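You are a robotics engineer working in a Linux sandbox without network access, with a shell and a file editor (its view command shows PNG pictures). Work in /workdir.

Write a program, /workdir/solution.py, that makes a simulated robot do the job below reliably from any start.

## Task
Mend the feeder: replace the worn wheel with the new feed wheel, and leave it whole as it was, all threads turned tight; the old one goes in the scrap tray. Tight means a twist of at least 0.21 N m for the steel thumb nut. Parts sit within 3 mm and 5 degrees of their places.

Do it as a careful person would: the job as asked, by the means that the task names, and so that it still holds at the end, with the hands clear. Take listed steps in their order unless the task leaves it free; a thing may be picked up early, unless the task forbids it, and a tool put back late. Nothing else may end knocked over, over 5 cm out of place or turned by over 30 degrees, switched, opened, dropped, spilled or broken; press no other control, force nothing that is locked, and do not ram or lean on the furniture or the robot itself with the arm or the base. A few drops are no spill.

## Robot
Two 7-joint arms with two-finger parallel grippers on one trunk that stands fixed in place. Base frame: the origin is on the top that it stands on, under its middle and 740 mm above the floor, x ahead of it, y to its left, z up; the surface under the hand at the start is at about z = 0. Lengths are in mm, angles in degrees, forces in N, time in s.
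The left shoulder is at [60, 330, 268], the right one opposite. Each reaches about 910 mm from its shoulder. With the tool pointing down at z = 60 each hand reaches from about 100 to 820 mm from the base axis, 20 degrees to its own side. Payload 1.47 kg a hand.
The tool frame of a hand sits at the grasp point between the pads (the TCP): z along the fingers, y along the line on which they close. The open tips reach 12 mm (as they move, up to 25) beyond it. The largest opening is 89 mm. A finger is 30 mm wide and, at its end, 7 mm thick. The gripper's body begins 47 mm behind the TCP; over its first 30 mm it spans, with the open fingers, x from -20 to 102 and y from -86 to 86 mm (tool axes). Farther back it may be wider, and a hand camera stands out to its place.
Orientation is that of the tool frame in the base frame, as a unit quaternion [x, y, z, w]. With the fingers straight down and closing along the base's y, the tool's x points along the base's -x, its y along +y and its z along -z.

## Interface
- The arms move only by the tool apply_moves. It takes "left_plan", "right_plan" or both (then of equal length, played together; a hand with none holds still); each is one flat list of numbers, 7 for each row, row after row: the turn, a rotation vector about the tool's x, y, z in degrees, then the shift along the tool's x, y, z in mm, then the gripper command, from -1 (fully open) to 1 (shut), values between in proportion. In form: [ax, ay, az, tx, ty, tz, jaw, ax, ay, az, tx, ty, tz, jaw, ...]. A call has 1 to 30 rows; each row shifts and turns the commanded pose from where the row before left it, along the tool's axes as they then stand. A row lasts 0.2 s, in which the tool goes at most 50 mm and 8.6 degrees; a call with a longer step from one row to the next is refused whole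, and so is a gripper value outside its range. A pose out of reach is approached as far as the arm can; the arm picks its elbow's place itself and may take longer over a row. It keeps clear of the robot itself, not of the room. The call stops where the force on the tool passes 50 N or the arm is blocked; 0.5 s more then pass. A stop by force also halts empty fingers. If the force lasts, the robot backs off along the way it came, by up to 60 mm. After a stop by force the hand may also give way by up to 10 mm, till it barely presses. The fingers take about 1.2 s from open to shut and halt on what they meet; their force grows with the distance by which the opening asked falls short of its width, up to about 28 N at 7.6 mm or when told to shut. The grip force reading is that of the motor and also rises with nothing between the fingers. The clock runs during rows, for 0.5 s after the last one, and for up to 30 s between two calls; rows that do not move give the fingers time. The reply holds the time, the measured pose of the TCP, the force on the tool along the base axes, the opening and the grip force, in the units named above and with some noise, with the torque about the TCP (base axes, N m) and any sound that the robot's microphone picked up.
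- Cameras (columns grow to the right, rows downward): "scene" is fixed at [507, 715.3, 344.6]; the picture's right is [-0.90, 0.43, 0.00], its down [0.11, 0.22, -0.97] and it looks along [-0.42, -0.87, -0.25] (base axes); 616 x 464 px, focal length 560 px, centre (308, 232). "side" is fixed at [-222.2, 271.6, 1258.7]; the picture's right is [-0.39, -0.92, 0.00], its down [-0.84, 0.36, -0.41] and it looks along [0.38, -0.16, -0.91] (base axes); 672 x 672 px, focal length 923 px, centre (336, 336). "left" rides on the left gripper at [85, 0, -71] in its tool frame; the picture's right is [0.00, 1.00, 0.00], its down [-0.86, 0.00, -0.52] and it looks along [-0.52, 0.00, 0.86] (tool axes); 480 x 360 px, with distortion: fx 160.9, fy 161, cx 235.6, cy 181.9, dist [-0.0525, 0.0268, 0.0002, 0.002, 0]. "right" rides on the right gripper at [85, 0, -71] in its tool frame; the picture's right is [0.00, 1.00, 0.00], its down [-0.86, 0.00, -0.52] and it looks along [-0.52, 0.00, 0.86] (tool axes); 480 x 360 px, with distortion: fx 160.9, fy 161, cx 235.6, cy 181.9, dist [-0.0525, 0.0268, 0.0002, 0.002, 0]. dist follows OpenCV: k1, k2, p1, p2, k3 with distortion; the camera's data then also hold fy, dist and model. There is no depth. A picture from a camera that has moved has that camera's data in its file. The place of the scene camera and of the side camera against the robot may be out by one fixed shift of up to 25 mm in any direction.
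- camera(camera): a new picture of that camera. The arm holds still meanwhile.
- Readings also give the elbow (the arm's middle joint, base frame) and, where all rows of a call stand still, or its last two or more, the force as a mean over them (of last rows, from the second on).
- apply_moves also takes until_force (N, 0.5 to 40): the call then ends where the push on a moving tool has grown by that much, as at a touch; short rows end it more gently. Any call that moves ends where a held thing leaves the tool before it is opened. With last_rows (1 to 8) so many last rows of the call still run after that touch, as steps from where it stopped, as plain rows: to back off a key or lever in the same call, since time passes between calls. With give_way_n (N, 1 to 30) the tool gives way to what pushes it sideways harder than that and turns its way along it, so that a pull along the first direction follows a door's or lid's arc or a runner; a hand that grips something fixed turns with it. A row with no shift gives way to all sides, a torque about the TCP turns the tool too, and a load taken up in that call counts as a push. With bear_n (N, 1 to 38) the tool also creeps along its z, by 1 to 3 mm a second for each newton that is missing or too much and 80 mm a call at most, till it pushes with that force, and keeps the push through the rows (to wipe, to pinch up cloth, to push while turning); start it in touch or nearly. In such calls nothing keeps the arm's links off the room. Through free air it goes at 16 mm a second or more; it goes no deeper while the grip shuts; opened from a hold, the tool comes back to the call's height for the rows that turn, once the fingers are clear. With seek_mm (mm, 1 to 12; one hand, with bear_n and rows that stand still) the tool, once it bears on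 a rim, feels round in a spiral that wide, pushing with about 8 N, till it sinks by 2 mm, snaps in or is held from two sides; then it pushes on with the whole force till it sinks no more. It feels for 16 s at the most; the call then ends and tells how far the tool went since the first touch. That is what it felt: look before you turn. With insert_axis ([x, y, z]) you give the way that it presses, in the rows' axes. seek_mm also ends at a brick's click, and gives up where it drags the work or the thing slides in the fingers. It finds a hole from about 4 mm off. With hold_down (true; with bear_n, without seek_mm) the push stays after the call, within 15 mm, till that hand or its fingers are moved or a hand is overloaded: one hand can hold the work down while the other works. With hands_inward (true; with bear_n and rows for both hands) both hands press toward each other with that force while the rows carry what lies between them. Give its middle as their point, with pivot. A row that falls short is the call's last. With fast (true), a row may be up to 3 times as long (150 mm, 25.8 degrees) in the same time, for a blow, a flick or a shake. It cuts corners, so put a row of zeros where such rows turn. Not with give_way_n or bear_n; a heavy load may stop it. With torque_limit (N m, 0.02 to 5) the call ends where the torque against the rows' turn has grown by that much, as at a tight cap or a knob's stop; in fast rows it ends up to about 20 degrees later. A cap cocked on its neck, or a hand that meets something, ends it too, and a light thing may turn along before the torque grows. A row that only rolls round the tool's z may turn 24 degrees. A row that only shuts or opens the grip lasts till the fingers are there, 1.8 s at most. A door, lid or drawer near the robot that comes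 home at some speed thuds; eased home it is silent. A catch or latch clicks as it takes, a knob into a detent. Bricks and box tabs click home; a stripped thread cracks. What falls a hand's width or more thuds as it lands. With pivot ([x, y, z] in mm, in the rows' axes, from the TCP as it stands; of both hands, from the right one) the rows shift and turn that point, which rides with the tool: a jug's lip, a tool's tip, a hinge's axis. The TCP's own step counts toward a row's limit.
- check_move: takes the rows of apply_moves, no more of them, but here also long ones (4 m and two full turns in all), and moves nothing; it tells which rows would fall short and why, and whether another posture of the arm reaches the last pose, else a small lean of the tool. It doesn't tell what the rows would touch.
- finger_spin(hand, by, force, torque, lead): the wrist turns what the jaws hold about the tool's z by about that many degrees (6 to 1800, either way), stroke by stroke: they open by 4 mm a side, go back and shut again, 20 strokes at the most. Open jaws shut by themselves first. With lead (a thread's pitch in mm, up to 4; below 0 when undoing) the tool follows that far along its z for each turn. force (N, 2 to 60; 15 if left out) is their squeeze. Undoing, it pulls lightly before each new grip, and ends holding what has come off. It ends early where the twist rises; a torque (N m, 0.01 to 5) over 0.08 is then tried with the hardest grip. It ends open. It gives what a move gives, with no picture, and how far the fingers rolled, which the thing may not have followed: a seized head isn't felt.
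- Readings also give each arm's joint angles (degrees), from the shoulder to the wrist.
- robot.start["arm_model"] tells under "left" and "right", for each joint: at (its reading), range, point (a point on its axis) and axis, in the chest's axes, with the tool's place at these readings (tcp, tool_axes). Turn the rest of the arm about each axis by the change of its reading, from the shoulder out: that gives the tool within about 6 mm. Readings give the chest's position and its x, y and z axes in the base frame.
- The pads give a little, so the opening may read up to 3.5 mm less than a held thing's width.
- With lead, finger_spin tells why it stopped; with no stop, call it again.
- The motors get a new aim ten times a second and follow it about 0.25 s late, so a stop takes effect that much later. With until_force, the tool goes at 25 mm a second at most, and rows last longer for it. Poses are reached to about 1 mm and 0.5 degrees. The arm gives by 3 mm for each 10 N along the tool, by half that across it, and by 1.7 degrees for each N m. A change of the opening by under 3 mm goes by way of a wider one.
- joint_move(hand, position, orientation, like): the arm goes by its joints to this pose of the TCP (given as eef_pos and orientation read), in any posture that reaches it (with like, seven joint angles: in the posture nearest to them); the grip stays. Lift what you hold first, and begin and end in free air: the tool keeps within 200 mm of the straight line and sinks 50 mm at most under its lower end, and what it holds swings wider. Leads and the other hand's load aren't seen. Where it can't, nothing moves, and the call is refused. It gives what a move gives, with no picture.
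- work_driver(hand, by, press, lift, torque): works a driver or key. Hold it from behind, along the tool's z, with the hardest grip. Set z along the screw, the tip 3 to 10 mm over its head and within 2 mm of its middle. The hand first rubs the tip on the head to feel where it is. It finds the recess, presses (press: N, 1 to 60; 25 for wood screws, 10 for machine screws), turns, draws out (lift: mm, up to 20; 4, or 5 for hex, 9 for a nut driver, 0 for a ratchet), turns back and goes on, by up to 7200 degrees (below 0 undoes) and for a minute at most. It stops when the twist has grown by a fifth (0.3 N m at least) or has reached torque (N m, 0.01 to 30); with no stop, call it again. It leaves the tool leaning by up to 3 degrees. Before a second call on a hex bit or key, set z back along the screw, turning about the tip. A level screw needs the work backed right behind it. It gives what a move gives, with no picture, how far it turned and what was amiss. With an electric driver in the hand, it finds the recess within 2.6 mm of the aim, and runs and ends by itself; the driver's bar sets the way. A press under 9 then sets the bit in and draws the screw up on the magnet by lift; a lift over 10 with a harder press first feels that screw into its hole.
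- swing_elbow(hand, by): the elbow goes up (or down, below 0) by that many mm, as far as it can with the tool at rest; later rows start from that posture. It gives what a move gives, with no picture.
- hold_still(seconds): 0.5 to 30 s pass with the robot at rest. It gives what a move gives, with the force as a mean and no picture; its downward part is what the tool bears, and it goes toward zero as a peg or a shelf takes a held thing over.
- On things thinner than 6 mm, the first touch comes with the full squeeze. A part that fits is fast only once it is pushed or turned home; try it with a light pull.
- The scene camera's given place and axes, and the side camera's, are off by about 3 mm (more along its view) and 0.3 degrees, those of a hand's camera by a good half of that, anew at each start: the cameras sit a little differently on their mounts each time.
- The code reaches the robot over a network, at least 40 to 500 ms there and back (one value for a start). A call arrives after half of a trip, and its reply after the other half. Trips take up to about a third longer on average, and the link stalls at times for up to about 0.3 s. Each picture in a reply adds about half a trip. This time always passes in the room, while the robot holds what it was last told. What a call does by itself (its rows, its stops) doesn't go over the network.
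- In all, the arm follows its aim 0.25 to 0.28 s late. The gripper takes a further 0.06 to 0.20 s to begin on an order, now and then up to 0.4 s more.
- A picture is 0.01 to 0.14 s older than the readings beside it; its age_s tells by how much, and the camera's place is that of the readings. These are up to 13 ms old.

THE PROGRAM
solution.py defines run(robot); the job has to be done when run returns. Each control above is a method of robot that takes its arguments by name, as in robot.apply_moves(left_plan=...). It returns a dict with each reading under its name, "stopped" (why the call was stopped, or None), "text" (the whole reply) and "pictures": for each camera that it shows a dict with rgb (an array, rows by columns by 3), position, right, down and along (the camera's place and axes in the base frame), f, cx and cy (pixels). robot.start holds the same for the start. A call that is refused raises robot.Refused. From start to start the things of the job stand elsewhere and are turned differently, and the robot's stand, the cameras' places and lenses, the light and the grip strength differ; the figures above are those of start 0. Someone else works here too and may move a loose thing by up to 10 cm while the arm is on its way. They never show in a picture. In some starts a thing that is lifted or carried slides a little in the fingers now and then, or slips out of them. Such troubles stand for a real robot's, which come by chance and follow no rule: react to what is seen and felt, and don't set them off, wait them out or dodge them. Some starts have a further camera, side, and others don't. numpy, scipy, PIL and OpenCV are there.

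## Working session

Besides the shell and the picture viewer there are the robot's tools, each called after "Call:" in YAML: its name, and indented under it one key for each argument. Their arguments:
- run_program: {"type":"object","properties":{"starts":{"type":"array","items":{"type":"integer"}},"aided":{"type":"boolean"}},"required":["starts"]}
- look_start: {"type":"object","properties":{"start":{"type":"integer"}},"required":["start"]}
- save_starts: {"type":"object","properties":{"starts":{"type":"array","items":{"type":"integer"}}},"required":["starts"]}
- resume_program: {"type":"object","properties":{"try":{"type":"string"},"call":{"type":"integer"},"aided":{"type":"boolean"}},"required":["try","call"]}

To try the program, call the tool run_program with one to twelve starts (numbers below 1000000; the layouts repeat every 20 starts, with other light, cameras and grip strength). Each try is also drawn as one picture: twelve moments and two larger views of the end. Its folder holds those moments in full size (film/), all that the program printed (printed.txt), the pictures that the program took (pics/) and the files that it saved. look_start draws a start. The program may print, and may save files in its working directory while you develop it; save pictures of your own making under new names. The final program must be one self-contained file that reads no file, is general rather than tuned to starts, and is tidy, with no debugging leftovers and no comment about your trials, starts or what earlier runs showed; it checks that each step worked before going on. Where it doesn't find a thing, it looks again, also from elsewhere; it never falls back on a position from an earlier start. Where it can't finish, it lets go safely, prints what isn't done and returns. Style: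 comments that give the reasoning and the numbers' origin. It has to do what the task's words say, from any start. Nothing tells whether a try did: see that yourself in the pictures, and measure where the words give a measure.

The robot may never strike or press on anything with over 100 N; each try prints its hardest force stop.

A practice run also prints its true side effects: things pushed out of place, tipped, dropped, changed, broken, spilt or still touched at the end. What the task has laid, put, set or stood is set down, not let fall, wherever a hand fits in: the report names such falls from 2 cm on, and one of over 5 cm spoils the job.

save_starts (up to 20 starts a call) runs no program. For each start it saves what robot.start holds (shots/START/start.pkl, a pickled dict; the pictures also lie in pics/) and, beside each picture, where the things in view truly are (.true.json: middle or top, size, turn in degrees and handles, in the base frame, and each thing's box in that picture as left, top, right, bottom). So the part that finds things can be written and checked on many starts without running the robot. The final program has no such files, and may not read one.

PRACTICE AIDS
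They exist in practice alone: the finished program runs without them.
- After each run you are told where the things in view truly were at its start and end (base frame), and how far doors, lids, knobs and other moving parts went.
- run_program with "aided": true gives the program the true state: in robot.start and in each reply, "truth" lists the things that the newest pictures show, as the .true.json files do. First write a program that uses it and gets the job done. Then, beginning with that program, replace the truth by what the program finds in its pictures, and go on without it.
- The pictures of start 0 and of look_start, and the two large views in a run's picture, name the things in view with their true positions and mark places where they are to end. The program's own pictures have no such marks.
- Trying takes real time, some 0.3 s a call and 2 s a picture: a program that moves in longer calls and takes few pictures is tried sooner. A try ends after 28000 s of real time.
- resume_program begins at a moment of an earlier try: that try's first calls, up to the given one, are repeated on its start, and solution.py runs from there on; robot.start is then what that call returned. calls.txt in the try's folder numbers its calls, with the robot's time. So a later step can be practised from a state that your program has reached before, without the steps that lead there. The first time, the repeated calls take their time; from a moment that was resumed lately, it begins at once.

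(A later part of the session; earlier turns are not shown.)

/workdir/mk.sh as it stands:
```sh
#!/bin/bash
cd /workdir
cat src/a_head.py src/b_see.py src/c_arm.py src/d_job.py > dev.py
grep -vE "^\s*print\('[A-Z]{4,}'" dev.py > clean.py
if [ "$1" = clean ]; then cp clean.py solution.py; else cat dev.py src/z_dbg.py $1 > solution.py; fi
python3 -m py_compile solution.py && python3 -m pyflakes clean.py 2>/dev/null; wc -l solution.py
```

```bash
cd /workdir; sed -n 341,660p src/d_job.py; cat t7.py; cat lg.sh ed.py
```

```text
            raise Mishap(f'the {part.name} did not come to bear where it should')
        part.pose = arm.pose @ part.hold
        arm.jaws(part.opening)
        part.state = 'loose' if part.state == 'held' else 'lost'
        arm.rise()

    def park(self, part):
        """Set the held part down on a free piece of the mat, as upright as the hand can lean it."""
        options = []
        for (rank, place), twist in product(enumerate(self.parking_places(part)), range(-90, 91, 45)):
            hand = setting_down(part, part.hold, place, self.arm.outward(place) + twist)
            # The cover goes on only when held one way round, so the wrist has to allow that grip.
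            next_twist = wrap((hand @ part.hold).yaw - 90 - self.arm.outward(place))
            options.append((rank / 6 + 10 * (part.is_cover and abs(next_twist) > 100), hand))
        goal = self.choose(options, part)
        self.arm.travel(over(goal, TRAVEL_Z))
        self.set_down(part, goal)
        if part.state == 'loose' and not self.see(part, self.look(), 60):
            part.state = 'lost'

    def bring(self, part, wanted):
        """Take a part from state to state till it is as wanted."""
        next_step = {'mounted': self.unscrew if part.is_nut else self.lift_off, 'loose': self.pick_up,
                     'astray': self.rescue, 'held': self.park, 'askew': self.park, 'lost': self.locate}
        for _ in range(20):
            if wanted():
                return
            next_step[part.state](part)
        raise Mishap(f'the {part.name} cannot be got to lie as it has to')

    # ---- taking the feeder apart

    def working_grip(self, part, pose):
        """The grip on the feeder: across the cover's handle, or along the wire at the shaft."""
        yaws = (-90,) if part.is_cover else (self.feeder.yaw, self.feeder.yaw + 180)
        return min((grip_on(part, pose, yaw) for yaw in yaws), key=lambda hand: abs(self.arm.twist(hand)))

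    def lift_off(self, part):
        grip = self.working_grip(part, part.pose)
        self.arm.set_opening(part.opening)
        self.arm.travel(over(grip, TRAVEL_Z))
        self.take(part, grip, STUD_TOP + 3)

    def grip_nut(self, nut, twist):
        """Take a new grip on a nut on its stud, with the wrist at this twist."""
        arm = self.arm
        grip = grip_on(nut, nut.pose, arm.outward(nut.pose.place) + twist)
        if np.linalg.norm(arm.pose.place - grip.place) < 8:
            arm.jaws(nut.width + 8)
            arm.play(arm.roll(arm.twist(arm.pose) - twist))
            arm.settle(grip)
        else:
            arm.set_opening(nut.opening)
            arm.travel(over(grip, TRAVEL_Z))
            self.reach_round(nut, grip)
        self.close_on(nut)

    def count_turns(self, nut, turns):
        nut.turns = np.clip(turns, 0, THREAD_TURNS + .5)
        nut.pose = self.seat(nut).moved((0, 0, THREAD_PITCH * nut.turns))

    def stroke(self, nut, direction):
        """Turn a nut by one swing of the wrist, down for direction 1 and up for -1. The fingers
        stay shut. Returns whether it went stiff."""
        arm, swing = self.arm, 2 * WRIST_SWING * direction
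        self.grip_nut(nut, swing / 2)
        # A free nut takes next to no twist, and the reading's noise is 0.03 N m.
        stiff = arm.play(arm.roll(swing, sink=THREAD_PITCH * swing / 360), torque_limit=.15)
        self.count_turns(nut, nut.turns + (arm.twist(arm.pose) - swing / 2) / 360)
        return bool(stiff)

    def unscrew(self, nut):
        arm = self.arm
        for _ in range(24):
            if self.stroke(nut, -1):
                # The pads slide over its knurls till they meet one squarely, which breaks it loose.
                arm.play(arm.roll(arm.twist(arm.pose) - WRIST_SWING, 12))
            # Near the thread's end a light pull after each stroke tells when it is off.
            if nut.turns > THREAD_TURNS - 1.6 and not arm.feel(arm.pose.z + 6, 3.5, 1) and self.squarely_held(nut):
                return self.carry(nut)
        raise Mishap(f'the {nut.name} does not come off')

    def take_off(self, part):
        self.bring(part, lambda: part.state == 'loose')

    def in_tray(self, pose):
        return np.all(np.abs(self.tray.inverse()(pose.place)) < (*np.array(TRAY_SIZE) / 2 - 10, TRAY_RIM + 10))

    def scrap(self, part):
        arm = self.arm
        try:
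            self.bring(part, lambda: part.state == 'held')
        except Mishap:
            # Having fallen into a corner of the tray, it leaves no room for the fingers and may stay.
            if part.state == 'astray' and self.in_tray(part.pose):
                return
            raise
        for _ in range(5):
            planned = self.tray
            shifts, yaws = ((0, 0), (0, 20), (0, -20), (12, 0), (-12, 0)), planned.yaw + np.arange(0, 360, 30)
            goal = self.choose([(np.hypot(*shift) / 12, setting_down(part, part.hold, planned((*shift, TRAY_FLOOR)), yaw))
                                for shift, yaw in product(shifts, yaws)], part)
            arm.travel(over(goal, TRAVEL_Z))
            if not self.see_tray(self.look()):
                self.find_tray()
            if apart(self.tray.place, planned.place) < 8 and abs(wrap(self.tray.yaw - planned.yaw, 180)) < 8:
                break
        else:
            raise Mishap('the tray is not where it was seen')
        arm.travel(over(goal, TRAVEL_Z))
        self.set_down(part, goal)
        view = self.look()
        if not self.see_tray(view):
            self.find_tray()
        if not any(map(self.in_tray, spot_round(view, part, TRAY_FLOOR, part.pose.place, 60))):
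            part.state = 'lost'
            self.locate(part)
            if not self.in_tray(part.pose):
                raise Mishap('the worn wheel does not lie in the tray')

    # ---- putting it together

    def fetch(self, part):
        """Get a part into the hand, held as it has to go on the feeder."""
        self.bring(part, lambda: part.state == 'held' and fits_feeder(part, part.hold))

    def measure_in_hand(self, part):
        """See how the wheel or the cover lies in the fingers, since it may have slid on the way."""
        view = self.look()
        pose, found, _ = fit_edges([view], part, self.arm.pose @ part.hold, (3, 3, 3, 4, 4, 3 * part.is_cover))
        hold = self.arm.pose.inverse() @ (by_its_bore(view, part, pose) if part.is_wheel else pose)
        if found < .45 or not fits_feeder(part, hold):
            raise Mishap(f'the {part.name} has shifted in the fingers')
        part.hold = hold

    def lower_to_pin(self, part, yaw, pin_top):
        """From above, bring the held part over its seat, with its underside 3 mm over the pin."""
        goal = hand_pose((0, 0, 0), yaw).putting(part.hold.place, at_height(self.seat(part).place, pin_top + 3))
        self.arm.settle(over(goal, goal.z + 10))
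        if not self.arm.feel(goal.z, 4):
            self.arm.settle(goal)

    def sits(self, part):
        """Whether a part is seen on its seat rather than above it, from one side or another."""
        arm, seat = self.arm, self.seat(part)
        # A round part on its pin can be off only in height.
        doubt = (2, 2, 3, 2, 2, 2) if part.is_cover else (.3, .3, 5, 0, 0, 0)
        for twist in arm.twist(arm.pose), -60, 60:
            arm.travel(hand_pose(at_height(arm.pose.place, TRAVEL_Z), arm.outward(seat.place) + twist))
            view = self.look()
            pose, found, _ = max((fit_edges([view], part, seat.moved((0, 0, up)), doubt) for up in (0, 9, 18)),
                                 key=lambda fit: fit[1])
            print('CHECK', part.name, pose.place - seat.place, round(pose.tilt, 1), round(found, 2))
            # A miss leaves the cover at least 3 mm high, the wheel 17 and the collar 21.
            if found > .15 and pose.z - seat.z < (1.8 if part.is_cover else 3 if part.is_nut else 10):
                return True
        return False

    def put_on(self, part):
        arm, seat = self.arm, self.seat(part)
        self.fetch(part)
        grip = self.working_grip(part, seat)
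        arm.travel(over(grip, TRAVEL_Z))
        yaw = grip.yaw
        if part is not self.collar:
            self.measure_in_hand(part)
            yaw += wrap(seat.yaw - (grip @ part.hold).yaw, part.period)
        self.lower_to_pin(part, yaw, STUD_TOP if part.is_cover else SHAFT_TOP)
        home = seat.z + part.hold.z
        # A miss leaves the wheel on the hex, the collar on the shaft, and the cover on a stud or,
        # only 3 mm high, on a shaft. In the last case the studs already guide it.
        for _ in range(4):
            arm.feel(home - 6, 4)
            high = arm.pose.z - home
            if high < (1.8 if part.is_cover else 8):
                break
            arm.seek(4 if high > 6 else 1.5)
        if arm.pose.z - home > 8:
            raise Mishap(f'the {part.name} does not go on')
        arm.jaws(part.opening)
        part.state, part.pose = 'mounted', seat
        if not self.sits(part):
            part.state = 'lost'
            raise Mishap(f'the {part.name} does not sit')

    def start_thread(self, nut):
        """Set a nut on its stud and turn it till the thread has caught."""
        arm, stud = self.arm, self.seat(nut).place
        self.fetch(nut)
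        yaw = arm.outward(stud) + WRIST_SWING
        arm.travel(hand_pose(at_height(stud, TRAVEL_Z), yaw))
        for _ in range(3):
            self.lower_to_pin(nut, yaw, STUD_TOP)
            # The nut goes over the stud's tip by only a millimetre; lower down it is beside the stud.
            if not arm.feel(STUD_TOP - 5 + nut.hold.z, 3.5, 1):
                break
            arm.seek(4)
            arm.play(arm.roll(2 * WRIST_SWING), bear_n=3)
            if arm.feel(arm.pose.z + 5, 3.5, 1):
                nut.state, arm.load_width = 'mounted', None
                return self.count_turns(nut, THREAD_TURNS - 2 * WRIST_SWING / 360)
            arm.move(over(arm.pose, arm.pose.z + 10))
            arm.play(arm.roll(-2 * WRIST_SWING))
        raise Mishap(f'the {nut.name} does not catch on its thread')

    def screw_on(self, nut):
        if nut.state != 'mounted':
            self.start_thread(nut)
        for _ in range(16):
            # It may drag for a moment on the way; it is down only when the turns are made as well.
            if self.stroke(nut, 1) and nut.turns < 1.5:
                break
        print('TURNS', nut.turns)
        self.count_turns(nut, 0)
        self.arm.jaws(nut.opening)
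        if not self.sits(nut):
            nut.state = 'lost'
            raise Mishap(f'the {nut.name} does not run down to the cover')

    def tighten(self, nut):
        """Roll the shut fingers on in small steps till the nut has borne enough.

        Friction alone gives about 0.1 N m; the twist peaks for some 20 degrees in every 45, where
        the pads climb a knurl. Readings are noisy, so four in a row are averaged.
        """
        arm, twists = self.arm, []
        if nut.state != 'mounted':
            self.screw_on(nut)
        self.grip_nut(nut, WRIST_SWING / 2)
        for step in range(45):
            arm.play(arm.roll(3.5))
            twists.append(arm.read('wrist_torque')[2])
            borne = np.convolve(twists, np.ones(4) / 4).max()
            if step >= 26 and borne > TIGHT + .04:
                break
        print('TWISTS', np.round(twists, 2), borne)
        arm.jaws(nut.opening)
        arm.rise()
        if borne < TIGHT + .02:
            raise Mishap(f'the {nut.name} bore only {borne:.2f} N m')

    # ---- the whole

    def unfold(self):
        # With the elbow up and the wrist unwound, the left arm reaches the whole table.
        self.arm.unfold(hand_pose((290, 100, 350), 0), (45, -30, 0, 130, 0, 80, 45))

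    def make_ready(self):
        # The tray may stand right beside the right arm's column. With that arm's elbow swung out
        # and its shoulder turned to the back, the left hand can still come down there.
        Arm(self.robot, 'right').unfold(hand_pose((350, -480, 350), -70), (60, -63, -45, 120, -42, 108, 89))
        self.unfold()

    def in_hand(self):
        return next((part for part in self.parts if part.state in ('held', 'askew')), None)

    def recover(self):
        """After a mishap, learn whether the hand still holds its part, and get back into free air."""
        arm, part = self.arm, self.in_hand()
        if part:
            arm.jaws(0)
            if arm.width > 5:
                part.state, arm.load_width = 'askew', arm.width
            else:
                part.state, part.pose = 'lost', arm.pose @ part.hold
        elif arm.jaw > .99:
            arm.jaws(min(arm.width + 12, 89))
        if arm.pose.z < TRAVEL_Z - 5 and arm.feel(TRAVEL_Z, 12, 5) and arm.load_width:
            arm.jaws(part.opening)   # the part is caught on its pin
            part.state, part.pose = 'lost', arm.pose @ part.hold
        # A move may have fallen short because of the posture that the arm had worked itself into.
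        self.unfold()

    def let_go(self):
        """Set down what is held, on a free place or else right below the hand."""
        arm, part = self.arm, self.in_hand()
        if part and not self.attempt(partial(self.park, part), 2) and self.in_hand():
            arm.load_width = None
            arm.feel(20, 4, 5)
            arm.jaws(part.opening)
            part.state = 'lost'
        arm.rise()

    def steps(self):
        yield 'get the arms ready', self.make_ready
        yield 'find the feeder, the new wheel and the tray', self.survey
        for verb, step, parts in (('take off', self.take_off, (*self.nuts, self.cover, self.collar)),
                                  ('scrap', self.scrap, (self.worn,)),
                                  ('put on', self.put_on, (self.wheel, self.collar, self.cover)),
                                  ('screw on', self.screw_on, self.nuts),
                                  ('tighten', self.tighten, self.nuts)):
            for part in parts:
                yield f'{verb} the {part.name}', partial(step, part)

    def attempt(self, step, tries):
        for again in range(tries):
            try:
                if again:
                    self.recover()
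                step()
                return True
            except (Mishap, self.robot.Refused) as trouble:
                print(f'Trouble: {trouble}.')
        return False


def run(robot):
    job = Job(robot)
    steps = list(job.steps())
    for number, (_, step) in enumerate(steps):
        if not job.attempt(step, 6):
            job.attempt(job.recover, 1)
            job.attempt(job.let_go, 2)
            print('Not done: ' + '; '.join(name for name, _ in steps[number:]) + '.')
            return
    print('The feeder is mended.')
import pickle,glob,json,time,sys
exec(open('dev.py').read())
np.set_printoptions(precision=2,suppress=True,linewidth=200)
PARTS=feeder_parts(); nut,_,cover,collar,worn,wheel=PARTS
BY={'steel thumb nut':nut,'feeder cover':cover,'brass collar':collar,'worn wheel':worn,'feed wheel':wheel}
def load(f): return pickle.load(open(f,'rb'))
def sheet(ims,cols=5,out='v/a.png'):
    while len(ims)%cols: ims.append(0*ims[0])
    cv2.imwrite(out,np.vstack([np.hstack(ims[i:i+cols]) for i in range(0,len(ims),cols)]))
def crop(v,c,half,name='',pts=(),size=240,mask=None):
    c=v.project(np.array(c,float)).astype(int); x0,y0=np.clip(c-half,0,(480-2*half,360-2*half)); k=size/(2*half)
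    im=np.clip(v.rgb[y0:y0+2*half,x0:x0+2*half,::-1]**.7*255,0,255).astype(np.uint8)
    if mask: im=im.copy(); im[coloured(v.rgb,mask)[y0:y0+2*half,x0:x0+2*half],0]=200
    im=cv2.resize(im,(size,size),interpolation=cv2.INTER_CUBIC)
    for p in pts: cv2.circle(im,tuple(((p-[x0,y0]+.5)*k).astype(int).tolist()),1,(255,0,255),-1)
    cv2.putText(im,name,(2,12),0,.4,(255,255,255)); return im
#!/bin/bash
# lg.sh run from to
awk -v a=$2 -v b=$3 '{ if ($1+0>0) n=$1+0; if (n>=a && n<=b) print }' runs/$1/log.txt | sed -E 's/the force on the tool changed.*/touch/; s/; the commanded pose.*//; s/^([0-9]+ (\[[0-9.]+\] )?)([a-z_]+>)*([a-z_]+>[a-z_]+>[a-z_]+)/\1\4/; s/\{.stopped in.*//' | cut -c1-${4:-200}
class Ed:
    def __init__(s,f): s.f='/workdir/src/'+f; s.s=open(s.f).read()
    def __enter__(s): return s
    def __call__(s,a,b):
        assert s.s.count(a)==1,(s.s.count(a),a)
        s.s=s.s.replace(a,b)
    def between(s,a,b,new):
        i=s.s.index(a); j=s.s.index(b,i); s.s=s.s[:i]+new+s.s[j:]
    def __exit__(s,t,*a):
        if t is None: open(s.f,'w').write(s.s)
```

```bash
cd /workdir; ./mk.sh; grep -E "DROP|LOCATE|RESULT|Trouble" runs/022_start61/log.txt | cut -c1-200
```

```text
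1415 solution.py
## DROP first thumb nut [ 15.42  40.91 134.8 ]
## LOCATE first thumb nut [265. 285.  58.] [261.33 282.74  59.25] 74 -87 0.43
## LOCATE first thumb nut [40. 25. 18.] [ 28.99   2.54 -41.72] 60 163 0.26
## LOCATE first thumb nut [ 70.  10. 118.] [ 28.1    8.94 -42.69] 58 -178 0.29
## LOCATE first thumb nut [ 55. -25.  48.] [ 27.59   4.47 -42.25] 59 158 0.23
## LOCATE first thumb nut [215. 190.   8.] [214.68 172.88   6.7 ] 87 180 0.47
## LOCATE first thumb nut [395. 200.  28.] [383.03 198.91  35.07] 74 88 0.38
## LOCATE first thumb nut [305. 225.  98.] [305.91 221.53  96.9 ] 119 -54 0.35
## Trouble: the first thumb nut is nowhere to be seen.
## LOCATE first thumb nut [265. 285.  58.] [261.55 282.42  60.16] 75 -87 0.46
## LOCATE first thumb nut [305. 225.  98.] [306.92 220.91  97.88] 88 -73 0.48
## LOCATE first thumb nut [ 70.  10. 128.] [48.74 30.16 70.05] 105 -80 0.16
## LOCATE first thumb nut [35. 30. 28.] [18.44 42.08 10.43] 95 73 0.37
## LOCATE first thumb nut [ 65. -10.  58.] [ 35.     5.26 -31.75] 120 10 0.2
## LOCATE first thumb nut [210. 185.  18.] [214.53 174.56   8.43] 87 178 0.49
## LOCATE first thumb nut [390. 200.  28.] [385.83 198.53  34.95] 72 88 0.31
## Trouble: the first thumb nut is nowhere to be seen.
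## LOCATE first thumb nut [260. 285.  58.] [261.72 282.51  60.05] 75 -87 0.46
## LOCATE first thumb nut [35. 25.  8.] [-170.2   -10.32 -357.96] 121 -22 0.33
## LOCATE first thumb nut [215. 205.   8.] [214.29 191.31   1.62] 90 177 0.52
## LOCATE first thumb nut [330. 280.   8.] [330.85 285.91   0.49] 80 88 0.43
## LOCATE first thumb nut [240. 280.  28.] [226.78 286.71 -42.21] 87 -87 0.46
## LOCATE first thumb nut [ 70.  15. 128.] [45.55 35.25 80.63] 73 102 0.18
## LOCATE first thumb nut [215. 205.   8.] [214.41 189.48   0.53] 90 175 0.54
## Trouble: the first thumb nut is nowhere to be seen.
## RESULT first thumb nut False 445
## DROP second thumb nut [-20.33 -49.81 134.48]
## LOCATE second thumb nut [275. 130.  98.] [277.9  129.2   98.97] 84 4 0.49
## LOCATE second thumb nut [40. 25. 28.] [ 29.59   2.46 -43.41] 59 176 0.28
## LOCATE second thumb nut [215. 205.   8.] [214.11 186.92   3.06] 88 176 0.53
## LOCATE second thumb nut [390. 195.  28.] [391.52 194.66  29.84] 99 -87 0.42
## LOCATE second thumb nut [285. 280.  28.] [276.32 282.73   6.76] 68 73 0.4
## LOCATE second thumb nut [405. 195.  18.] [410.04 194.35   6.71] 117 75 0.41
## LOCATE second thumb nut [275. 285.  18.] [281.   278.2   25.26] 81 -82 0.4
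## Trouble: the second thumb nut is nowhere to be seen.
## LOCATE second thumb nut [250.  80.  48.] [246.42  75.6   18.67] 75 -91 0.52
## LOCATE second thumb nut [280. 130.  98.] [279.23 128.78  96.08] 115 -65 0.36
## LOCATE second thumb nut [275. 130.  98.] [277.8  129.94  98.31] 91 2 0.48
## LOCATE second thumb nut [215. 200.   8.] [214.39 183.3    3.65] 89 177 0.48
## LOCATE second thumb nut [390. 200.  28.] [387.52 198.81  37.21] 75 89 0.37
## LOCATE second thumb nut [285. 280.  18.] [275.3  281.12   1.93] 61 74 0.41
## LOCATE second thumb nut [410. 190.   8.] [424.82 179.48 -22.38] 55 -8 0.42
## Trouble: the second thumb nut is nowhere to be seen.
## LOCATE second thumb nut [275. 130.  98.] [274.38 130.47  99.56] 73 133 0.52
## LOCATE second thumb nut [215. 200.   8.] [214.4  187.24   2.64] 90 175 0.51
## LOCATE second thumb nut [390. 195.  28.] [391.91 194.52  30.57] 101 -87 0.46
## LOCATE second thumb nut [285. 280.  28.] [277.11 282.63   6.54] 61 79 0.36
## LOCATE second thumb nut [405. 195.  18.] [408.46 194.78   9.99] 120 79 0.42
## LOCATE second thumb nut [275. 280.  18.] [270.65 278.64  17.18] 76 -84 0.38
## LOCATE second thumb nut [405. 195.  18.] [411.95 194.86  11.09] 116 74 0.46
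## Trouble: the second thumb nut is nowhere to be seen.
## RESULT second thumb nut False 437
## DROP cover [ -4.09   4.25 130.05]
## LOCATE cover [285. 200.  18.] [294.35 185.36  93.85] 6 -77 0.78
## LOCATE cover [285. 410.   8.] [285.51 406.39   5.55] 0 165 0.92
## RESULT cover True 56
## DROP cover [-69.98  52.33 133.28]
## LOCATE cover [165. 230.   8.] [166.74 229.18  14.78] 13 173 0.85
## Trouble: the cover did not come to bear where it should.
## Trouble: the cover did not come to bear where it should.
## Trouble: the cover did not come to bear where it should.
## RESULT cover False 105
## Trouble: the cover did not come to bear where it should.
## Trouble: the cover did not come to bear where it should.
## DROP collar [  3.5  115.03 122.25]
## LOCATE collar [310. 455.  18.] [307.13 461.97   8.91] 88 3 0.41
## LOCATE collar [305. 460.   8.] [304.76 460.38   9.66] 84 -127 0.84
## LOCATE collar [310. 340.   8.] [307.12 338.91   9.85] 96 25 0.78
## LOCATE collar [310. 340.   8.] [310.53 339.53   8.91] 96 -90 0.87
## LOCATE collar [305. 345.   8.] [306.13 342.41   9.2 ] 96 24 0.77
## LOCATE collar [310. 340.   8.] [310.54 339.45   9.64] 94 98 0.82
## LOCATE collar [305. 340.   8.] [305.36 338.25   8.05] 97 34 0.66
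## LOCATE collar [310. 330.   8.] [311.73 330.92  10.  ] 88 -77 0.82
## Trouble: the collar cannot be got to lie as it has to.
## LOCATE collar [305. 345.   8.] [304.7  342.61   9.67] 83 -155 0.72
## LOCATE collar [300. 340.   8.] [302.66 337.21   8.98] 86 -87 0.86
## LOCATE collar [305. 335.   8.] [305.39 337.5    8.61] 83 -156 0.72
## Trouble: the fingers did not close on the collar.
## LOCATE collar [275. 395.   8.] [274.23 393.84   9.01] 19 -25 0.85
## RESULT collar True 500
## DROP collar [  1.72 -16.83 123.46]
## LOCATE collar [325. 140.  58.] [326.45 138.95  51.7 ] 86 79 0.74
## Trouble: the hand has no way to get there for the collar.
## Trouble: the hand has no way to get there for the collar.
## Trouble: the hand has no way to get there for the collar.
## RESULT collar False 21
## DROP worn wheel [-24.21  -1.11 135.81]
## LOCATE worn wheel [265. 180.  48.] [271.5  179.38  68.86] 10 -44 0.86
## RESULT worn wheel True 42
## DROP worn wheel [-23.13  -3.42 133.5 ]
## LOCATE worn wheel [255. 155.  88.] [252.24 162.    64.07] 93 -108 0.55
## LOCATE worn wheel [225. 160.  58.] [252.74 163.5   66.18] 98 -108 0.5
## LOCATE worn wheel [245. 185.  48.] [252.29 162.88  65.25] 96 -107 0.47
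## LOCATE worn wheel [245. 105.   8.] [252.47 164.14  67.76] 101 -106 0.59
## LOCATE worn wheel [285. 165.  48.] [253.15 164.02  68.62] 102 -105 0.62
## LOCATE worn wheel [320. 355.   8.] [317.87 356.23   6.86] 37 -180 0.81
## Trouble: the hand has no way to get there for the worn wheel.
## Trouble: the hand has no way to get there for the worn wheel.
## Trouble: the hand has no way to get there for the worn wheel.
## RESULT worn wheel False 162
## DROP feed wheel [-72.02 -36.85 126.57]
## LOCATE feed wheel [135. 140.   8.] [122.14 141.3    8.18] 7 169 0.78
## RESULT feed wheel True 13
## DROP feed wheel [   3.55 -116.02  134.94]
## LOCATE feed wheel [295.  60.  28.] [294.48  58.28  14.9 ] 21 -127 0.9
## LOCATE feed wheel [290.   0.  18.] [291.56   3.24   8.48] 8 63 1.0
## RESULT feed wheel True 61
## DROP feed wheel [-23.18   1.33 123.34]
## LOCATE feed wheel [265. 165.  98.] [271.02 181.26  70.17] 9 63 0.97
## RESULT feed wheel True 40
```

Call:
run_program:
  starts: [43,53,46,45,47,49,50,51,52,55,56,57]
  aided: true

```text
start 43: the program ran to its end; ended at 938 s after 530 calls; force stops 1, the hardest at 50 N; side effects: none; picture: runs/023_start43/film.png
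truly, at the start (base frame, mm): feeder cover middle [143.0, 130.0, 98.0], turned -90.0 degrees; feed wheel middle [136.0, -68.0, 9.0], turned 161.0 degrees; pinch roller middle [173.0, 130.0, 57.0], turned -90.0 degrees; steel thumb nut middle [112.0, 202.0, 97.0], turned -90.0 degrees; steel thumb nut middle [112.0, 58.0, 97.0], turned -90.0 degrees; scrap tray top [178.0, -239.0, 4.0], turned -87.0 degrees; leaflet middle [432.0, 118.0, 133.0], turned -95.0 degrees; scrap tray middle [178.0, -239.0, 14.0], turned -87.0 degrees
truly, at the end (base frame, mm): feeder cover middle [142.0, 129.0, 98.0], turned -90.0 degrees; feed wheel middle [120.0, 130.0, 57.0], turned -150.0 degrees; pinch roller middle [173.0, 130.0, 57.0], turned -90.0 degrees; steel thumb nut middle [112.0, 202.0, 97.0], turned 92.0 degrees; steel thumb nut middle [112.0, 58.0, 97.0], turned 60.0 degrees; worn wheel middle [179.0, -241.0, 13.0], turned -117.0 degrees; scrap tray top [177.0, -240.0, 4.0], turned -87.0 degrees; leaflet middle [432.0, 118.0, 133.0], turned -95.0 degrees
[938 #530] The feeder is mended.

start 53: the program ran to its end; ended at 353 s after 239 calls; force stops 0; side effects: none; picture: runs/023_start53/film.png
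truly, at the start (base frame, mm): feeder cover middle [193.0, 130.0, 98.0], turned -90.0 degrees; feed wheel middle [58.0, 237.0, 9.0], turned -20.0 degrees; pinch roller middle [223.0, 130.0, 57.0], turned -90.0 degrees; steel thumb nut middle [162.0, 202.0, 97.0], turned -90.0 degrees; steel thumb nut middle [162.0, 58.0, 97.0], turned -90.0 degrees; worn wheel middle [170.0, 130.0, 57.0], turned -90.0 degrees; scrap tray top [110.0, -185.0, 4.0], turned -55.0 degrees; leaflet middle [425.0, 129.0, 133.0], turned -94.0 degrees
truly, at the end (base frame, mm): feeder cover middle [260.0, 424.0, 14.0], turned 26.0 degrees; feed wheel middle [58.0, 237.0, 9.0], turned -20.0 degrees; pinch roller middle [223.0, 130.0, 57.0], turned -90.0 degrees; brass collar middle [223.0, 130.0, 75.0], turned -90.0 degrees; steel thumb nut middle [274.0, -23.0, 8.0], turned 143.0 degrees; steel thumb nut middle [201.0, -41.0, 8.0], turned 28.0 degrees; worn wheel middle [113.0, -185.0, 13.0], turned -84.0 degrees; scrap tray top [110.0, -186.0, 4.0], turned -54.0 degrees; leaflet middle [425.0, 129.0, 133.0], turned -94.0 degrees
[335 #216] Trouble: the hand has no way to get there for the feed wheel.
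[340 #220] Trouble: the hand has no way to get there for the feed wheel.
[343 #224] Trouble: the hand has no way to get there for the feed wheel.
[346 #228] Trouble: the hand has no way to get there for the feed wheel.
[348 #232] Trouble: the hand has no way to get there for the feed wheel.
[350 #236] Trouble: the hand has no way to get there for the feed wheel.
[353 #239] Not done: put on the feed wheel; put on the collar; put on the cover; screw on the first thumb nut; screw on the second thumb nut; tighten the first thumb nut; tighten the second thumb nut.

start 46: the program ran to its end; ended at 976 s after 570 calls; force stops 1, the hardest at 50 N; side effects: none; picture: runs/023_start46/film.png
truly, at the start (base frame, mm): feeder cover middle [243.0, 180.0, 98.0], turned -90.0 degrees; feed wheel middle [77.0, 218.0, 9.0], turned -60.0 degrees; pinch roller middle [273.0, 180.0, 57.0], turned -90.0 degrees; steel thumb nut middle [212.0, 252.0, 97.0], turned -90.0 degrees; steel thumb nut middle [212.0, 108.0, 97.0], turned -90.0 degrees; worn wheel middle [220.0, 180.0, 57.0], turned -90.0 degrees; scrap tray top [180.0, -135.0, 4.0], turned -47.0 degrees; leaflet middle [524.0, 127.0, 133.0], turned -91.0 degrees; scrap tray middle [180.0, -135.0, 14.0], turned -47.0 degrees
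truly, at the end (base frame, mm): feeder cover middle [242.0, 180.0, 97.0], turned -90.0 degrees; feed wheel middle [220.0, 180.0, 57.0], turned 30.0 degrees; pinch roller middle [273.0, 180.0, 57.0], turned -90.0 degrees; steel thumb nut middle [212.0, 252.0, 97.0], turned 40.0 degrees; steel thumb nut middle [212.0, 108.0, 97.0], turned 9.0 degrees; worn wheel middle [179.0, -137.0, 13.0], turned 163.0 degrees; scrap tray top [180.0, -135.0, 4.0], turned -47.0 degrees; leaflet middle [524.0, 127.0, 133.0], turned -91.0 degrees; scrap tray middle [180.0, -135.0, 14.0], turned -47.0 degrees
[434 #242] Trouble: the part slipped in the fingers.
[976 #570] The feeder is mended.

start 45: the program ran to its end; ended at 800 s after 501 calls; force stops 0; side effects: none; picture: runs/023_start45/film.png
truly, at the start (base frame, mm): feeder cover middle [293.0, 130.0, 98.0], turned -90.0 degrees; feed wheel middle [155.0, 8.0, 9.0], turned 61.0 degrees; steel thumb nut middle [262.0, 202.0, 97.0], turned -90.0 degrees; steel thumb nut middle [262.0, 58.0, 97.0], turned -90.0 degrees; worn wheel middle [270.0, 130.0, 57.0], turned -90.0 degrees; scrap tray top [321.0, -140.0, 4.0], turned -164.0 degrees; scrap tray middle [321.0, -140.0, 14.0], turned -164.0 degrees; leaflet middle [553.0, 225.0, 133.0], turned -75.0 degrees
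truly, at the end (base frame, mm): feeder cover middle [292.0, 130.0, 98.0], turned -90.0 degrees; feed wheel middle [270.0, 130.0, 57.0], turned 90.0 degrees; pinch roller middle [323.0, 130.0, 57.0], turned -90.0 degrees; steel thumb nut middle [262.0, 202.0, 97.0], turned 114.0 degrees; steel thumb nut middle [262.0, 58.0, 97.0], turned 178.0 degrees; worn wheel middle [320.0, -140.0, 13.0], turned -164.0 degrees; scrap tray top [320.0, -140.0, 4.0], turned -164.0 degrees; leaflet middle [553.0, 225.0, 133.0], turned -75.0 degrees; scrap tray middle [320.0, -140.0, 14.0], turned -164.0 degrees
[800 #501] The feeder is mended.

start 47: the program ran to its end; ended at 900 s after 481 calls; force stops 0; side effects: none; picture: runs/023_start47/film.png
truly, at the start (base frame, mm): feeder cover middle [293.0, 80.0, 98.0], turned -90.0 degrees; feed wheel middle [141.0, 39.0, 9.0], turned -130.0 degrees; pinch roller middle [323.0, 80.0, 57.0], turned -90.0 degrees; steel thumb nut middle [262.0, 152.0, 97.0], turned -90.0 degrees; steel thumb nut middle [262.0, 8.0, 97.0], turned -90.0 degrees; worn wheel middle [270.0, 80.0, 57.0], turned -90.0 degrees; scrap tray top [356.0, -127.0, 4.0], turned -93.0 degrees; leaflet middle [533.0, 129.0, 133.0], turned -92.0 degrees; scrap tray middle [356.0, -127.0, 14.0], turned -93.0 degrees
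truly, at the end (base frame, mm): feeder cover middle [293.0, 80.0, 98.0], turned -90.0 degrees; feed wheel middle [270.0, 80.0, 57.0], turned -150.0 degrees; pinch roller middle [323.0, 80.0, 57.0], turned -90.0 degrees; steel thumb nut middle [262.0, 152.0, 97.0], turned 102.0 degrees; steel thumb nut middle [262.0, 8.0, 97.0], turned -111.0 degrees; worn wheel middle [359.0, -120.0, 13.0], turned -93.0 degrees; scrap tray top [356.0, -127.0, 4.0], turned -93.0 degrees; leaflet middle [533.0, 129.0, 133.0], turned -92.0 degrees; scrap tray middle [356.0, -127.0, 14.0], turned -93.0 degrees
[899 #481] The feeder is mended.

start 49: the program ran to its end; ended at 851 s after 544 calls; force stops 0; side effects: none; picture: runs/023_start49/film.png
truly, at the start (base frame, mm): feeder cover middle [293.0, 230.0, 98.0], turned -90.0 degrees; feed wheel middle [238.0, 79.0, 9.0], turned 87.0 degrees; pinch roller middle [323.0, 230.0, 57.0], turned -90.0 degrees; brass collar middle [270.0, 230.0, 75.0], turned -90.0 degrees; steel thumb nut middle [262.0, 302.0, 97.0], turned -90.0 degrees; steel thumb nut middle [262.0, 158.0, 97.0], turned -90.0 degrees; worn wheel middle [270.0, 230.0, 57.0], turned -90.0 degrees; scrap tray top [180.0, -99.0, 4.0], turned 97.0 degrees; leaflet middle [535.0, 146.0, 133.0], turned -101.0 degrees; scrap tray middle [180.0, -99.0, 14.0], turned 97.0 degrees
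truly, at the end (base frame, mm): feeder cover middle [293.0, 231.0, 98.0], turned -90.0 degrees; feed wheel middle [269.0, 230.0, 57.0], turned 150.0 degrees; pinch roller middle [323.0, 230.0, 57.0], turned -90.0 degrees; brass collar middle [270.0, 230.0, 75.0], turned -84.0 degrees; steel thumb nut middle [262.0, 302.0, 97.0], turned -2.0 degrees; steel thumb nut middle [262.0, 158.0, 97.0], turned -82.0 degrees; worn wheel middle [182.0, -100.0, 13.0], turned -114.0 degrees; scrap tray top [180.0, -99.0, 4.0], turned 97.0 degrees; leaflet middle [535.0, 146.0, 133.0], turned -101.0 degrees; scrap tray middle [180.0, -99.0, 14.0], turned 97.0 degrees
[456 #279] Trouble: the part slipped in the fingers.
[851 #544] The feeder is mended.

start 50: the program ran to its end; ended at 747 s after 483 calls; force stops 0; side effects: none; picture: runs/023_start50/film.png
truly, at the start (base frame, mm): feeder cover middle [293.0, 180.0, 98.0], turned -90.0 degrees; feed wheel middle [282.0, -15.0, 9.0], turned 134.0 degrees; pinch roller middle [323.0, 180.0, 57.0], turned -90.0 degrees; steel thumb nut middle [262.0, 252.0, 97.0], turned -90.0 degrees; steel thumb nut middle [262.0, 108.0, 97.0], turned -90.0 degrees; worn wheel middle [270.0, 180.0, 57.0], turned -90.0 degrees; scrap tray top [136.0, -136.0, 4.0], turned -87.0 degrees; leaflet middle [533.0, 237.0, 133.0], turned -86.0 degrees
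truly, at the end (base frame, mm): feeder cover middle [293.0, 180.0, 98.0], turned -90.0 degrees; feed wheel middle [270.0, 180.0, 57.0], turned -151.0 degrees; pinch roller middle [323.0, 180.0, 57.0], turned -90.0 degrees; steel thumb nut middle [262.0, 252.0, 97.0], turned -179.0 degrees; steel thumb nut middle [262.0, 108.0, 97.0], turned 90.0 degrees; worn wheel middle [138.0, -136.0, 13.0], turned -117.0 degrees; scrap tray top [136.0, -136.0, 4.0], turned -87.0 degrees; leaflet middle [533.0, 237.0, 133.0], turned -86.0 degrees; scrap tray middle [136.0, -136.0, 14.0], turned -87.0 degrees
[747 #483] The feeder is mended.

start 51: the program ran to its end; ended at 938 s after 480 calls; force stops 0; side effects: none; picture: runs/023_start51/film.png
truly, at the start (base frame, mm): feeder cover middle [343.0, 80.0, 98.0], turned -90.0 degrees; feed wheel middle [116.0, -38.0, 9.0], turned 42.0 degrees; steel thumb nut middle [312.0, 152.0, 97.0], turned -90.0 degrees; steel thumb nut middle [312.0, 8.0, 97.0], turned -90.0 degrees; worn wheel middle [320.0, 80.0, 57.0], turned -90.0 degrees; scrap tray top [325.0, -136.0, 4.0], turned 166.0 degrees; scrap tray middle [325.0, -136.0, 14.0], turned 166.0 degrees; leaflet middle [596.0, -81.0, 133.0], turned -97.0 degrees
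truly, at the end (base frame, mm): feeder cover middle [343.0, 79.0, 97.0], turned -90.0 degrees; feed wheel middle [320.0, 80.0, 57.0], turned 90.0 degrees; pinch roller middle [373.0, 80.0, 57.0], turned -90.0 degrees; steel thumb nut middle [312.0, 152.0, 97.0], turned -107.0 degrees; steel thumb nut middle [312.0, 8.0, 97.0], turned 122.0 degrees; worn wheel middle [325.0, -139.0, 13.0], turned -164.0 degrees; scrap tray top [325.0, -136.0, 4.0], turned 166.0 degrees; scrap tray middle [325.0, -136.0, 14.0], turned 166.0 degrees; leaflet middle [596.0, -81.0, 133.0], turned -97.0 degrees
[938 #480] The feeder is mended.

start 52: the program ran to its end; ended at 824 s after 525 calls; force stops 1, the hardest at 50 N; side effects: none; picture: runs/023_start52/film.png
truly, at the start (base frame, mm): feeder cover middle [243.0, 180.0, 98.0], turned -90.0 degrees; feed wheel middle [236.0, -18.0, 9.0], turned 19.0 degrees; pinch roller middle [273.0, 180.0, 57.0], turned -90.0 degrees; steel thumb nut middle [212.0, 252.0, 97.0], turned -90.0 degrees; steel thumb nut middle [212.0, 108.0, 97.0], turned -90.0 degrees; worn wheel middle [220.0, 180.0, 57.0], turned -90.0 degrees; scrap tray top [253.0, -194.0, 4.0], turned -68.0 degrees; leaflet middle [562.0, 158.0, 133.0], turned -89.0 degrees
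truly, at the end (base frame, mm): feeder cover middle [242.0, 179.0, 97.0], turned -90.0 degrees; feed wheel middle [220.0, 180.0, 57.0], turned 89.0 degrees; pinch roller middle [273.0, 180.0, 57.0], turned -90.0 degrees; steel thumb nut middle [212.0, 252.0, 97.0], turned 121.0 degrees; steel thumb nut middle [212.0, 108.0, 97.0], turned 78.0 degrees; worn wheel middle [252.0, -193.0, 13.0], turned 142.0 degrees; scrap tray top [253.0, -194.0, 4.0], turned -68.0 degrees; leaflet middle [562.0, 158.0, 133.0], turned -89.0 degrees
[824 #525] The feeder is mended.

start 55: the program ran to its end; ended at 775 s after 470 calls; force stops 0; side effects: none; picture: runs/023_start55/film.png
truly, at the start (base frame, mm): feeder cover middle [293.0, 130.0, 98.0], turned -90.0 degrees; feed wheel middle [324.0, -79.0, 9.0], turned -161.0 degrees; pinch roller middle [323.0, 130.0, 57.0], turned -90.0 degrees; steel thumb nut middle [262.0, 202.0, 97.0], turned -90.0 degrees; steel thumb nut middle [262.0, 58.0, 97.0], turned -90.0 degrees; worn wheel middle [270.0, 130.0, 57.0], turned -90.0 degrees; scrap tray top [189.0, -177.0, 4.0], turned 35.0 degrees; leaflet middle [519.0, 61.0, 133.0], turned -105.0 degrees
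truly, at the end (base frame, mm): feeder cover middle [292.0, 130.0, 97.0], turned -90.0 degrees; feed wheel middle [270.0, 130.0, 57.0], turned -91.0 degrees; pinch roller middle [323.0, 130.0, 57.0], turned -90.0 degrees; steel thumb nut middle [262.0, 202.0, 97.0], turned 97.0 degrees; steel thumb nut middle [262.0, 58.0, 97.0], turned -43.0 degrees; worn wheel middle [187.0, -179.0, 13.0], turned -175.0 degrees; scrap tray top [189.0, -178.0, 4.0], turned 35.0 degrees; leaflet middle [519.0, 61.0, 133.0], turned -105.0 degrees; scrap tray middle [189.0, -178.0, 14.0], turned 35.0 degrees
[775 #470] The feeder is mended.

start 56: the program ran to its end; ended at 1588 s after 866 calls; force stops 0; side effects: none; picture: runs/023_start56/film.png
truly, at the start (base frame, mm): feeder cover middle [343.0, 180.0, 98.0], turned -90.0 degrees; feed wheel middle [190.0, 53.0, 9.0], turned 98.0 degrees; pinch roller middle [373.0, 180.0, 57.0], turned -90.0 degrees; steel thumb nut middle [312.0, 252.0, 97.0], turned -90.0 degrees; steel thumb nut middle [312.0, 108.0, 97.0], turned -90.0 degrees; worn wheel middle [320.0, 180.0, 57.0], turned -90.0 degrees; scrap tray top [296.0, -136.0, 4.0], turned -95.0 degrees; scrap tray middle [296.0, -136.0, 14.0], turned -95.0 degrees; leaflet middle [583.0, 133.0, 133.0], turned -91.0 degrees
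truly, at the end (base frame, mm): feeder cover middle [261.0, 410.0, 14.0], turned 22.0 degrees; feed wheel middle [425.0, 366.0, 9.0], turned -11.0 degrees; pinch roller middle [373.0, 180.0, 57.0], turned -90.0 degrees; brass collar middle [350.0, 337.0, 9.0], turned 1.0 degrees; brass collar middle [373.0, 180.0, 75.0], turned -90.0 degrees; steel thumb nut middle [335.0, 20.0, 8.0], turned -56.0 degrees; steel thumb nut middle [185.0, 155.0, 8.0], turned -20.0 degrees; worn wheel middle [320.0, 180.0, 57.0], turned -90.0 degrees; scrap tray top [296.0, -136.0, 4.0], turned -95.0 degrees; leaflet middle [583.0, 133.0, 133.0], turned -91.0 degrees; scrap tray middle [296.0, -136.0, 14.0], turned -95.0 degrees
[332 #194] Trouble: the part slipped in the fingers.
[710 #392] Trouble: the fingers did not close on the worn wheel.
[1029 #561] Trouble: the worn wheel cannot be got to lie as it has to.
[1333 #727] Trouble: the worn wheel cannot be got to lie as it has to.
[1404 #766] Trouble: the part slipped in the fingers.
[1577 #861] Trouble: the part slipped in the fingers.
[1588 #866] Not done: scrap the worn wheel; put on the feed wheel; put on the collar; put on the cover; screw on the first thumb nut; screw on the second thumb nut; tighten the first thumb nut; tighten the second thumb nut.

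start 57: the program ran to its end; ended at 1342 s after 583 calls; force stops 0; side effects: none; picture: runs/023_start57/film.png
truly, at the start (base frame, mm): feeder cover middle [343.0, 130.0, 98.0], turned -90.0 degrees; feed wheel middle [173.0, 125.0, 9.0], turned -156.0 degrees; pinch roller middle [373.0, 130.0, 57.0], turned -90.0 degrees; steel thumb nut middle [312.0, 202.0, 97.0], turned -90.0 degrees; steel thumb nut middle [312.0, 58.0, 97.0], turned -90.0 degrees; worn wheel middle [320.0, 130.0, 57.0], turned -90.0 degrees; scrap tray top [148.0, -72.0, 4.0], turned -163.0 degrees; leaflet middle [613.0, 191.0, 133.0], turned -98.0 degrees; scrap tray middle [148.0, -72.0, 14.0], turned -163.0 degrees
truly, at the end (base frame, mm): feeder cover middle [343.0, 130.0, 98.0], turned -90.0 degrees; feed wheel middle [173.0, 125.0, 9.0], turned -156.0 degrees; pinch roller middle [373.0, 130.0, 57.0], turned -90.0 degrees; steel thumb nut middle [312.0, 202.0, 97.0], turned -90.0 degrees; steel thumb nut middle [370.0, 285.0, 11.0], turned -79.0 degrees; worn wheel middle [320.0, 130.0, 57.0], turned -90.0 degrees; scrap tray top [148.0, -72.0, 4.0], turned -163.0 degrees; scrap tray middle [148.0, -72.0, 14.0], turned -163.0 degrees; leaflet middle [613.0, 191.0, 133.0], turned -98.0 degrees
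[163 #78] Trouble: the part slipped in the fingers.
[480 #216] Trouble: the fingers met something beside the first thumb nut.
[638 #285] Trouble: the fingers did not close on the first thumb nut.
[1038 #453] Trouble: the first thumb nut cannot be got to lie as it has to.
[1157 #506] Trouble: the part slipped in the fingers.
[1330 #578] Trouble: the part slipped in the fingers.
[1342 #583] Not done: take off the first thumb nut; take off the second thumb nut; take off the cover; take off the collar; scrap the worn wheel; put on the feed wheel; put on the collar; put on the cover; screw on the first thumb nut; screw on the second thumb nut; tighten the first thumb nut; tighten the second thumb nut.
```

```bash
cd /workdir; for s in 43 46 52; do echo == $s; grep -n -B4 -A3 "STOP.*50" runs/023_start$s/log.txt | grep -v "^--" | grep -B4 -A3 -E "passed|over 50|limit" | cut -c1-260 | head -30; done; grep -h STOP runs/023_start{43,46,52}/log.txt | sed -E 's/.*STOP //' | sed -E 's/[0-9.]+/N/g' | sort | uniq -c
```

```text
== 43
304-311 [562.2] screw_on>start_thread>lower_to_pin>settle>move [110.4, 57.9, 138.4] h40.5 tl [0.1 0.1] F [0.5, -0.1, 0.1] Tz -0.01 w 25.5 g 28.3  
305-312 [563.2] screw_on>start_thread>lower_to_pin>settle>move [112.6, 57.9, 138.6] h40.4 tl [-0.3 -0.1] F [-0.9, 0.1, -0.3] Tz -0.04 w 25.5 g 28.0  
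306-313 [564.4] screw_on>start_thread>lower_to_pin>settle>move [111.5, 58.7, 138.4] h41.0 tl [0.1 0.1] F [0.6, -0.1, -0.9] Tz -0.01 w 25.5 g 27.9  
307-314 [566.4] screw_on>start_thread>lower_to_pin>feel [111.0, 59.0, 128.5] h41.0 tl [0.1 0.1] F [0.3, -1.0, -0.6] Tz -0.02 w 25.5 g 27.9  
308:315 [567.9] screw_on>start_thread>feel [112.8, 57.9, 127.0] h41.1 tl [0.4 0. ] F [-0.7, 0.0, -0.3] Tz 0.02 w 26.0 g 28.2 STOP row 4 (left hand): the force on the tool passed its limit at 50 N (the readings are from after the stop); the commanded {'stopped 
309-316 [569.4] screw_on>start_thread>feel [111.8, 58.0, 124.6] h41.1 tl [0.5 0.1] F [0.1, -0.1, -0.3] Tz 0.01 w 26.0 g 28.0 STOP row 3 (left hand): the force on the tool changed by as much as was asked; the commanded pose now lies on the row's line {'stopped 
310-317 [570.6] screw_on>start_thread>feel [111.9, 58.0, 124.6] h41.1 tl [0.4 0. ] F [-5.1, 0.4, 0.7] Tz -0.02 w 26.0 g 27.7 STOP row 2 (left hand): the force on the tool changed by as much as was asked; the commanded pose now lies on the row's line {'stopped 
311-318 [588.1] screw_on>start_thread>seek [112.5, 58.7, 124.3] h36.7 tl [ 0.3 -0.6] F [-9.5, -9.5, 1.6] Tz 0.01 w 25.7 g 27.8  {'the left tool went since the first touch': [0.4, 0.7, -0.3]}
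== 46
346-354 [616.3] screw_on>start_thread>lower_to_pin>settle>move [211.7, 107.8, 129.8] h64.2 tl [-0.3 -0. ] F [0.7, 0.2, 0.2] Tz 0.0 w 27.3 g 27.5  
347-355 [617.3] screw_on>start_thread>lower_to_pin>settle>move [212.2, 106.7, 127.8] h64.2 tl [0.4 0.1] F [0.3, 0.0, -1.0] Tz 0.04 w 27.3 g 27.9  
348-356 [618.9] screw_on>start_thread>feel [212.9, 106.8, 126.6] h64.2 tl [0.2 0.1] F [-0.4, -0.2, 0.3] Tz 0.0 w 27.3 g 27.6 STOP row 4 (left hand): the force on the tool changed by as much as was asked; the commanded pose now lies on the row's line {'stopped 
349-357 [620.2] screw_on>start_thread>feel [213.0, 106.7, 126.5] h64.2 tl [0.2 0.1] F [-0.8, 0.5, -0.4] Tz 0.02 w 27.3 g 27.7 STOP row 3 (left hand): the force on the tool changed by as much as was asked; the commanded pose now lies on the row's line {'stopped
350:358 [625.4] screw_on>start_thread>seek [211.3, 108.0, 124.3] h64.2 tl [0.6 0.3] F [-0.3, 0.2, 1.1] Tz 0.01 w 25.6 g 27.9 STOP row 3 (left hand): the force on the tool passed its limit at 50 N (the readings are from after the stop); the commanded {'the left
351-359 [628.6] screw_on>start_thread [211.5, 107.5, 124.4] h183.8 tl [0.3 0. ] F [-0.5, 0.1, 3.7] Tz 0.02 w 25.6 g 27.9  
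352-360 [630.6] screw_on>start_thread>feel [211.6, 108.4, 128.3] h184.1 tl [0.5 0.1] F [0.6, 0.1, -0.5] Tz 0.01 w 25.6 g 28.2  
353-361 [631.6] screw_on>start_thread>move [211.4, 108.6, 138.1] h184.1 tl [0.5 0.1] F [1.2, -0.2, -0.5] Tz 0.03 w 25.6 g 28.1  
== 52
311-318 [515.5] screw_on>start_thread>lower_to_pin>settle>move [211.7, 108.1, 138.7] h64.7 tl [ 0.2 -0.1] F [-0.2, 0.0, -0.4] Tz -0.01 w 26.2 g 27.6  
312-319 [517.4] screw_on>start_thread>lower_to_pin>feel [212.6, 108.5, 128.2] h64.7 tl [ 0.2 -0. ] F [-0.6, 0.3, 0.1] Tz -0.01 w 26.2 g 28.0  
313-320 [518.9] screw_on>start_thread>feel [212.4, 107.6, 126.4] h64.7 tl [ 0.2 -0. ] F [-0.1, -0.9, -0.1] Tz 0.01 w 26.2 g 27.8 STOP row 4 (left hand): the force on the tool changed by as much as was asked; the commanded pose now lies on the row's line {'stop
314-321 [520.2] screw_on>start_thread>feel [212.5, 107.6, 126.4] h64.7 tl [ 0.2 -0. ] F [0.7, -0.2, 0.5] Tz 0.02 w 26.2 g 27.7 STOP row 3 (left hand): the force on the tool changed by as much as was asked; the commanded pose now lies on the row's line {'stoppe
315:322 [522.7] screw_on>start_thread>seek [213.6, 111.3, 124.4] h64.9 tl [-0.2  0.4] F [3.2, 0.1, -3.4] Tz -0.04 w 25.6 g 28.3 STOP row 3 (left hand): the force on the tool passed its limit at 50 N (the readings are from after the stop); the commanded {'the l
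316-323 [525.8] screw_on>start_thread [208.4, 107.8, 123.6] h184.6 tl [-0.3 -0.2] F [-14.3, -8.9, 4.0] Tz 0.01 w 25.6 g 28.0  
317-324 [526.9] screw_on>start_thread>feel [208.4, 107.8, 123.6] h184.4 tl [-0.3 -0.2] F [1.2, -0.1, -0.7] Tz 0.02 w 25.6 g 27.6 STOP row 2 (left hand): the force on the tool changed by as much as was asked; the commanded pose now lies on the row's line {'stop
318-325 [528.2] screw_on>stroke>grip_nut>jaws [208.4, 107.8, 123.6] h184.4 tl [-0.3 -0.2] F [-0.3, 1.2, -0.4] Tz 0.01 w 35.7 g 0.0  
      1 row N (left hand): it sank and bears again, or is held from two sides; the commanded pose is now the measured one {'the left tool went since the first touch': [-N, -N, -N], 'stopped in row N (left hand)': 'it sank and bears again, or is held from two sides; the commanded pose is now the measured one'}
      1 row N (left hand): it sank and bears again, or is held from two sides; the commanded pose is now the measured one {'the left tool went since the first touch': [-N, N, -N], 'stopped in row N (left hand)': 'it sank and bears again, or is held from two sides; the commanded pose is now the measured one'}
      3 row N (left hand): it sank and bears again, or is held from two sides; the commanded pose is now the measured one {'the left tool went since the first touch': [N, N, -N], 'stopped in row N (left hand)': 'it sank and bears again, or is held from two sides; the commanded pose is now the measured one'}
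      3 row N (left hand): it sank and bears again, or is held from two sides; the commanded pose is now the measured one {'the left tool went since the first touch': [N, N, N], 'stopped in row N (left hand)': 'it sank and bears again, or is held from two sides; the commanded pose is now the measured one'}
     23 row N (left hand): the force on the tool changed by as much as was asked; the commanded pose now lies on the row's lin {'stopped in row N (left hand)': "the force on the tool changed by as much as was asked; the commanded pose now lies on the row's line, as far along as the tool got"}
     73 row N (left hand): the force on the tool changed by as much as was asked; the commanded pose now lies on the row's line {'stopped in row N (left hand)': "the force on the tool changed by as much as was asked; the commanded pose now lies on the row's line, as far along as the tool got"}
      1 row N (left hand): the force on the tool passed its limit at N N (the readings are from after the stop); the commanded {'stopped in row N (left hand)': 'the force on the tool passed its limit at N N (the readings are from after the stop); the commanded pose is now the measured one'}
      1 row N (left hand): the force on the tool passed its limit at N N (the readings are from after the stop); the commanded {'the left tool went since the first touch': [-N, N, -N], 'stopped in row N (left hand)': 'the force on the tool passed its limit at N N (the readings are from after the stop); the commanded pose is now the measured one'}
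      1 row N (left hand): the force on the tool passed its limit at N N (the readings are from after the stop); the commanded {'the left tool went since the first touch': [N, N, -N], 'stopped in row N (left hand)': 'the force on the tool passed its limit at N N (the readings are from after the stop); the commanded pose is now the measured one'}
      1 row N (left hand): the held thing left the tool; the commanded pose is now the measured one {'stopped in row N (left hand)': 'the held thing left the tool; the commanded pose is now the measured one'}
      6 row N (left hand): the torque grew by the amount asked; the commanded pose is now the measured one {'stopped in row N (left hand)': 'the torque grew by the amount asked; the commanded pose is now the measured one'}
```

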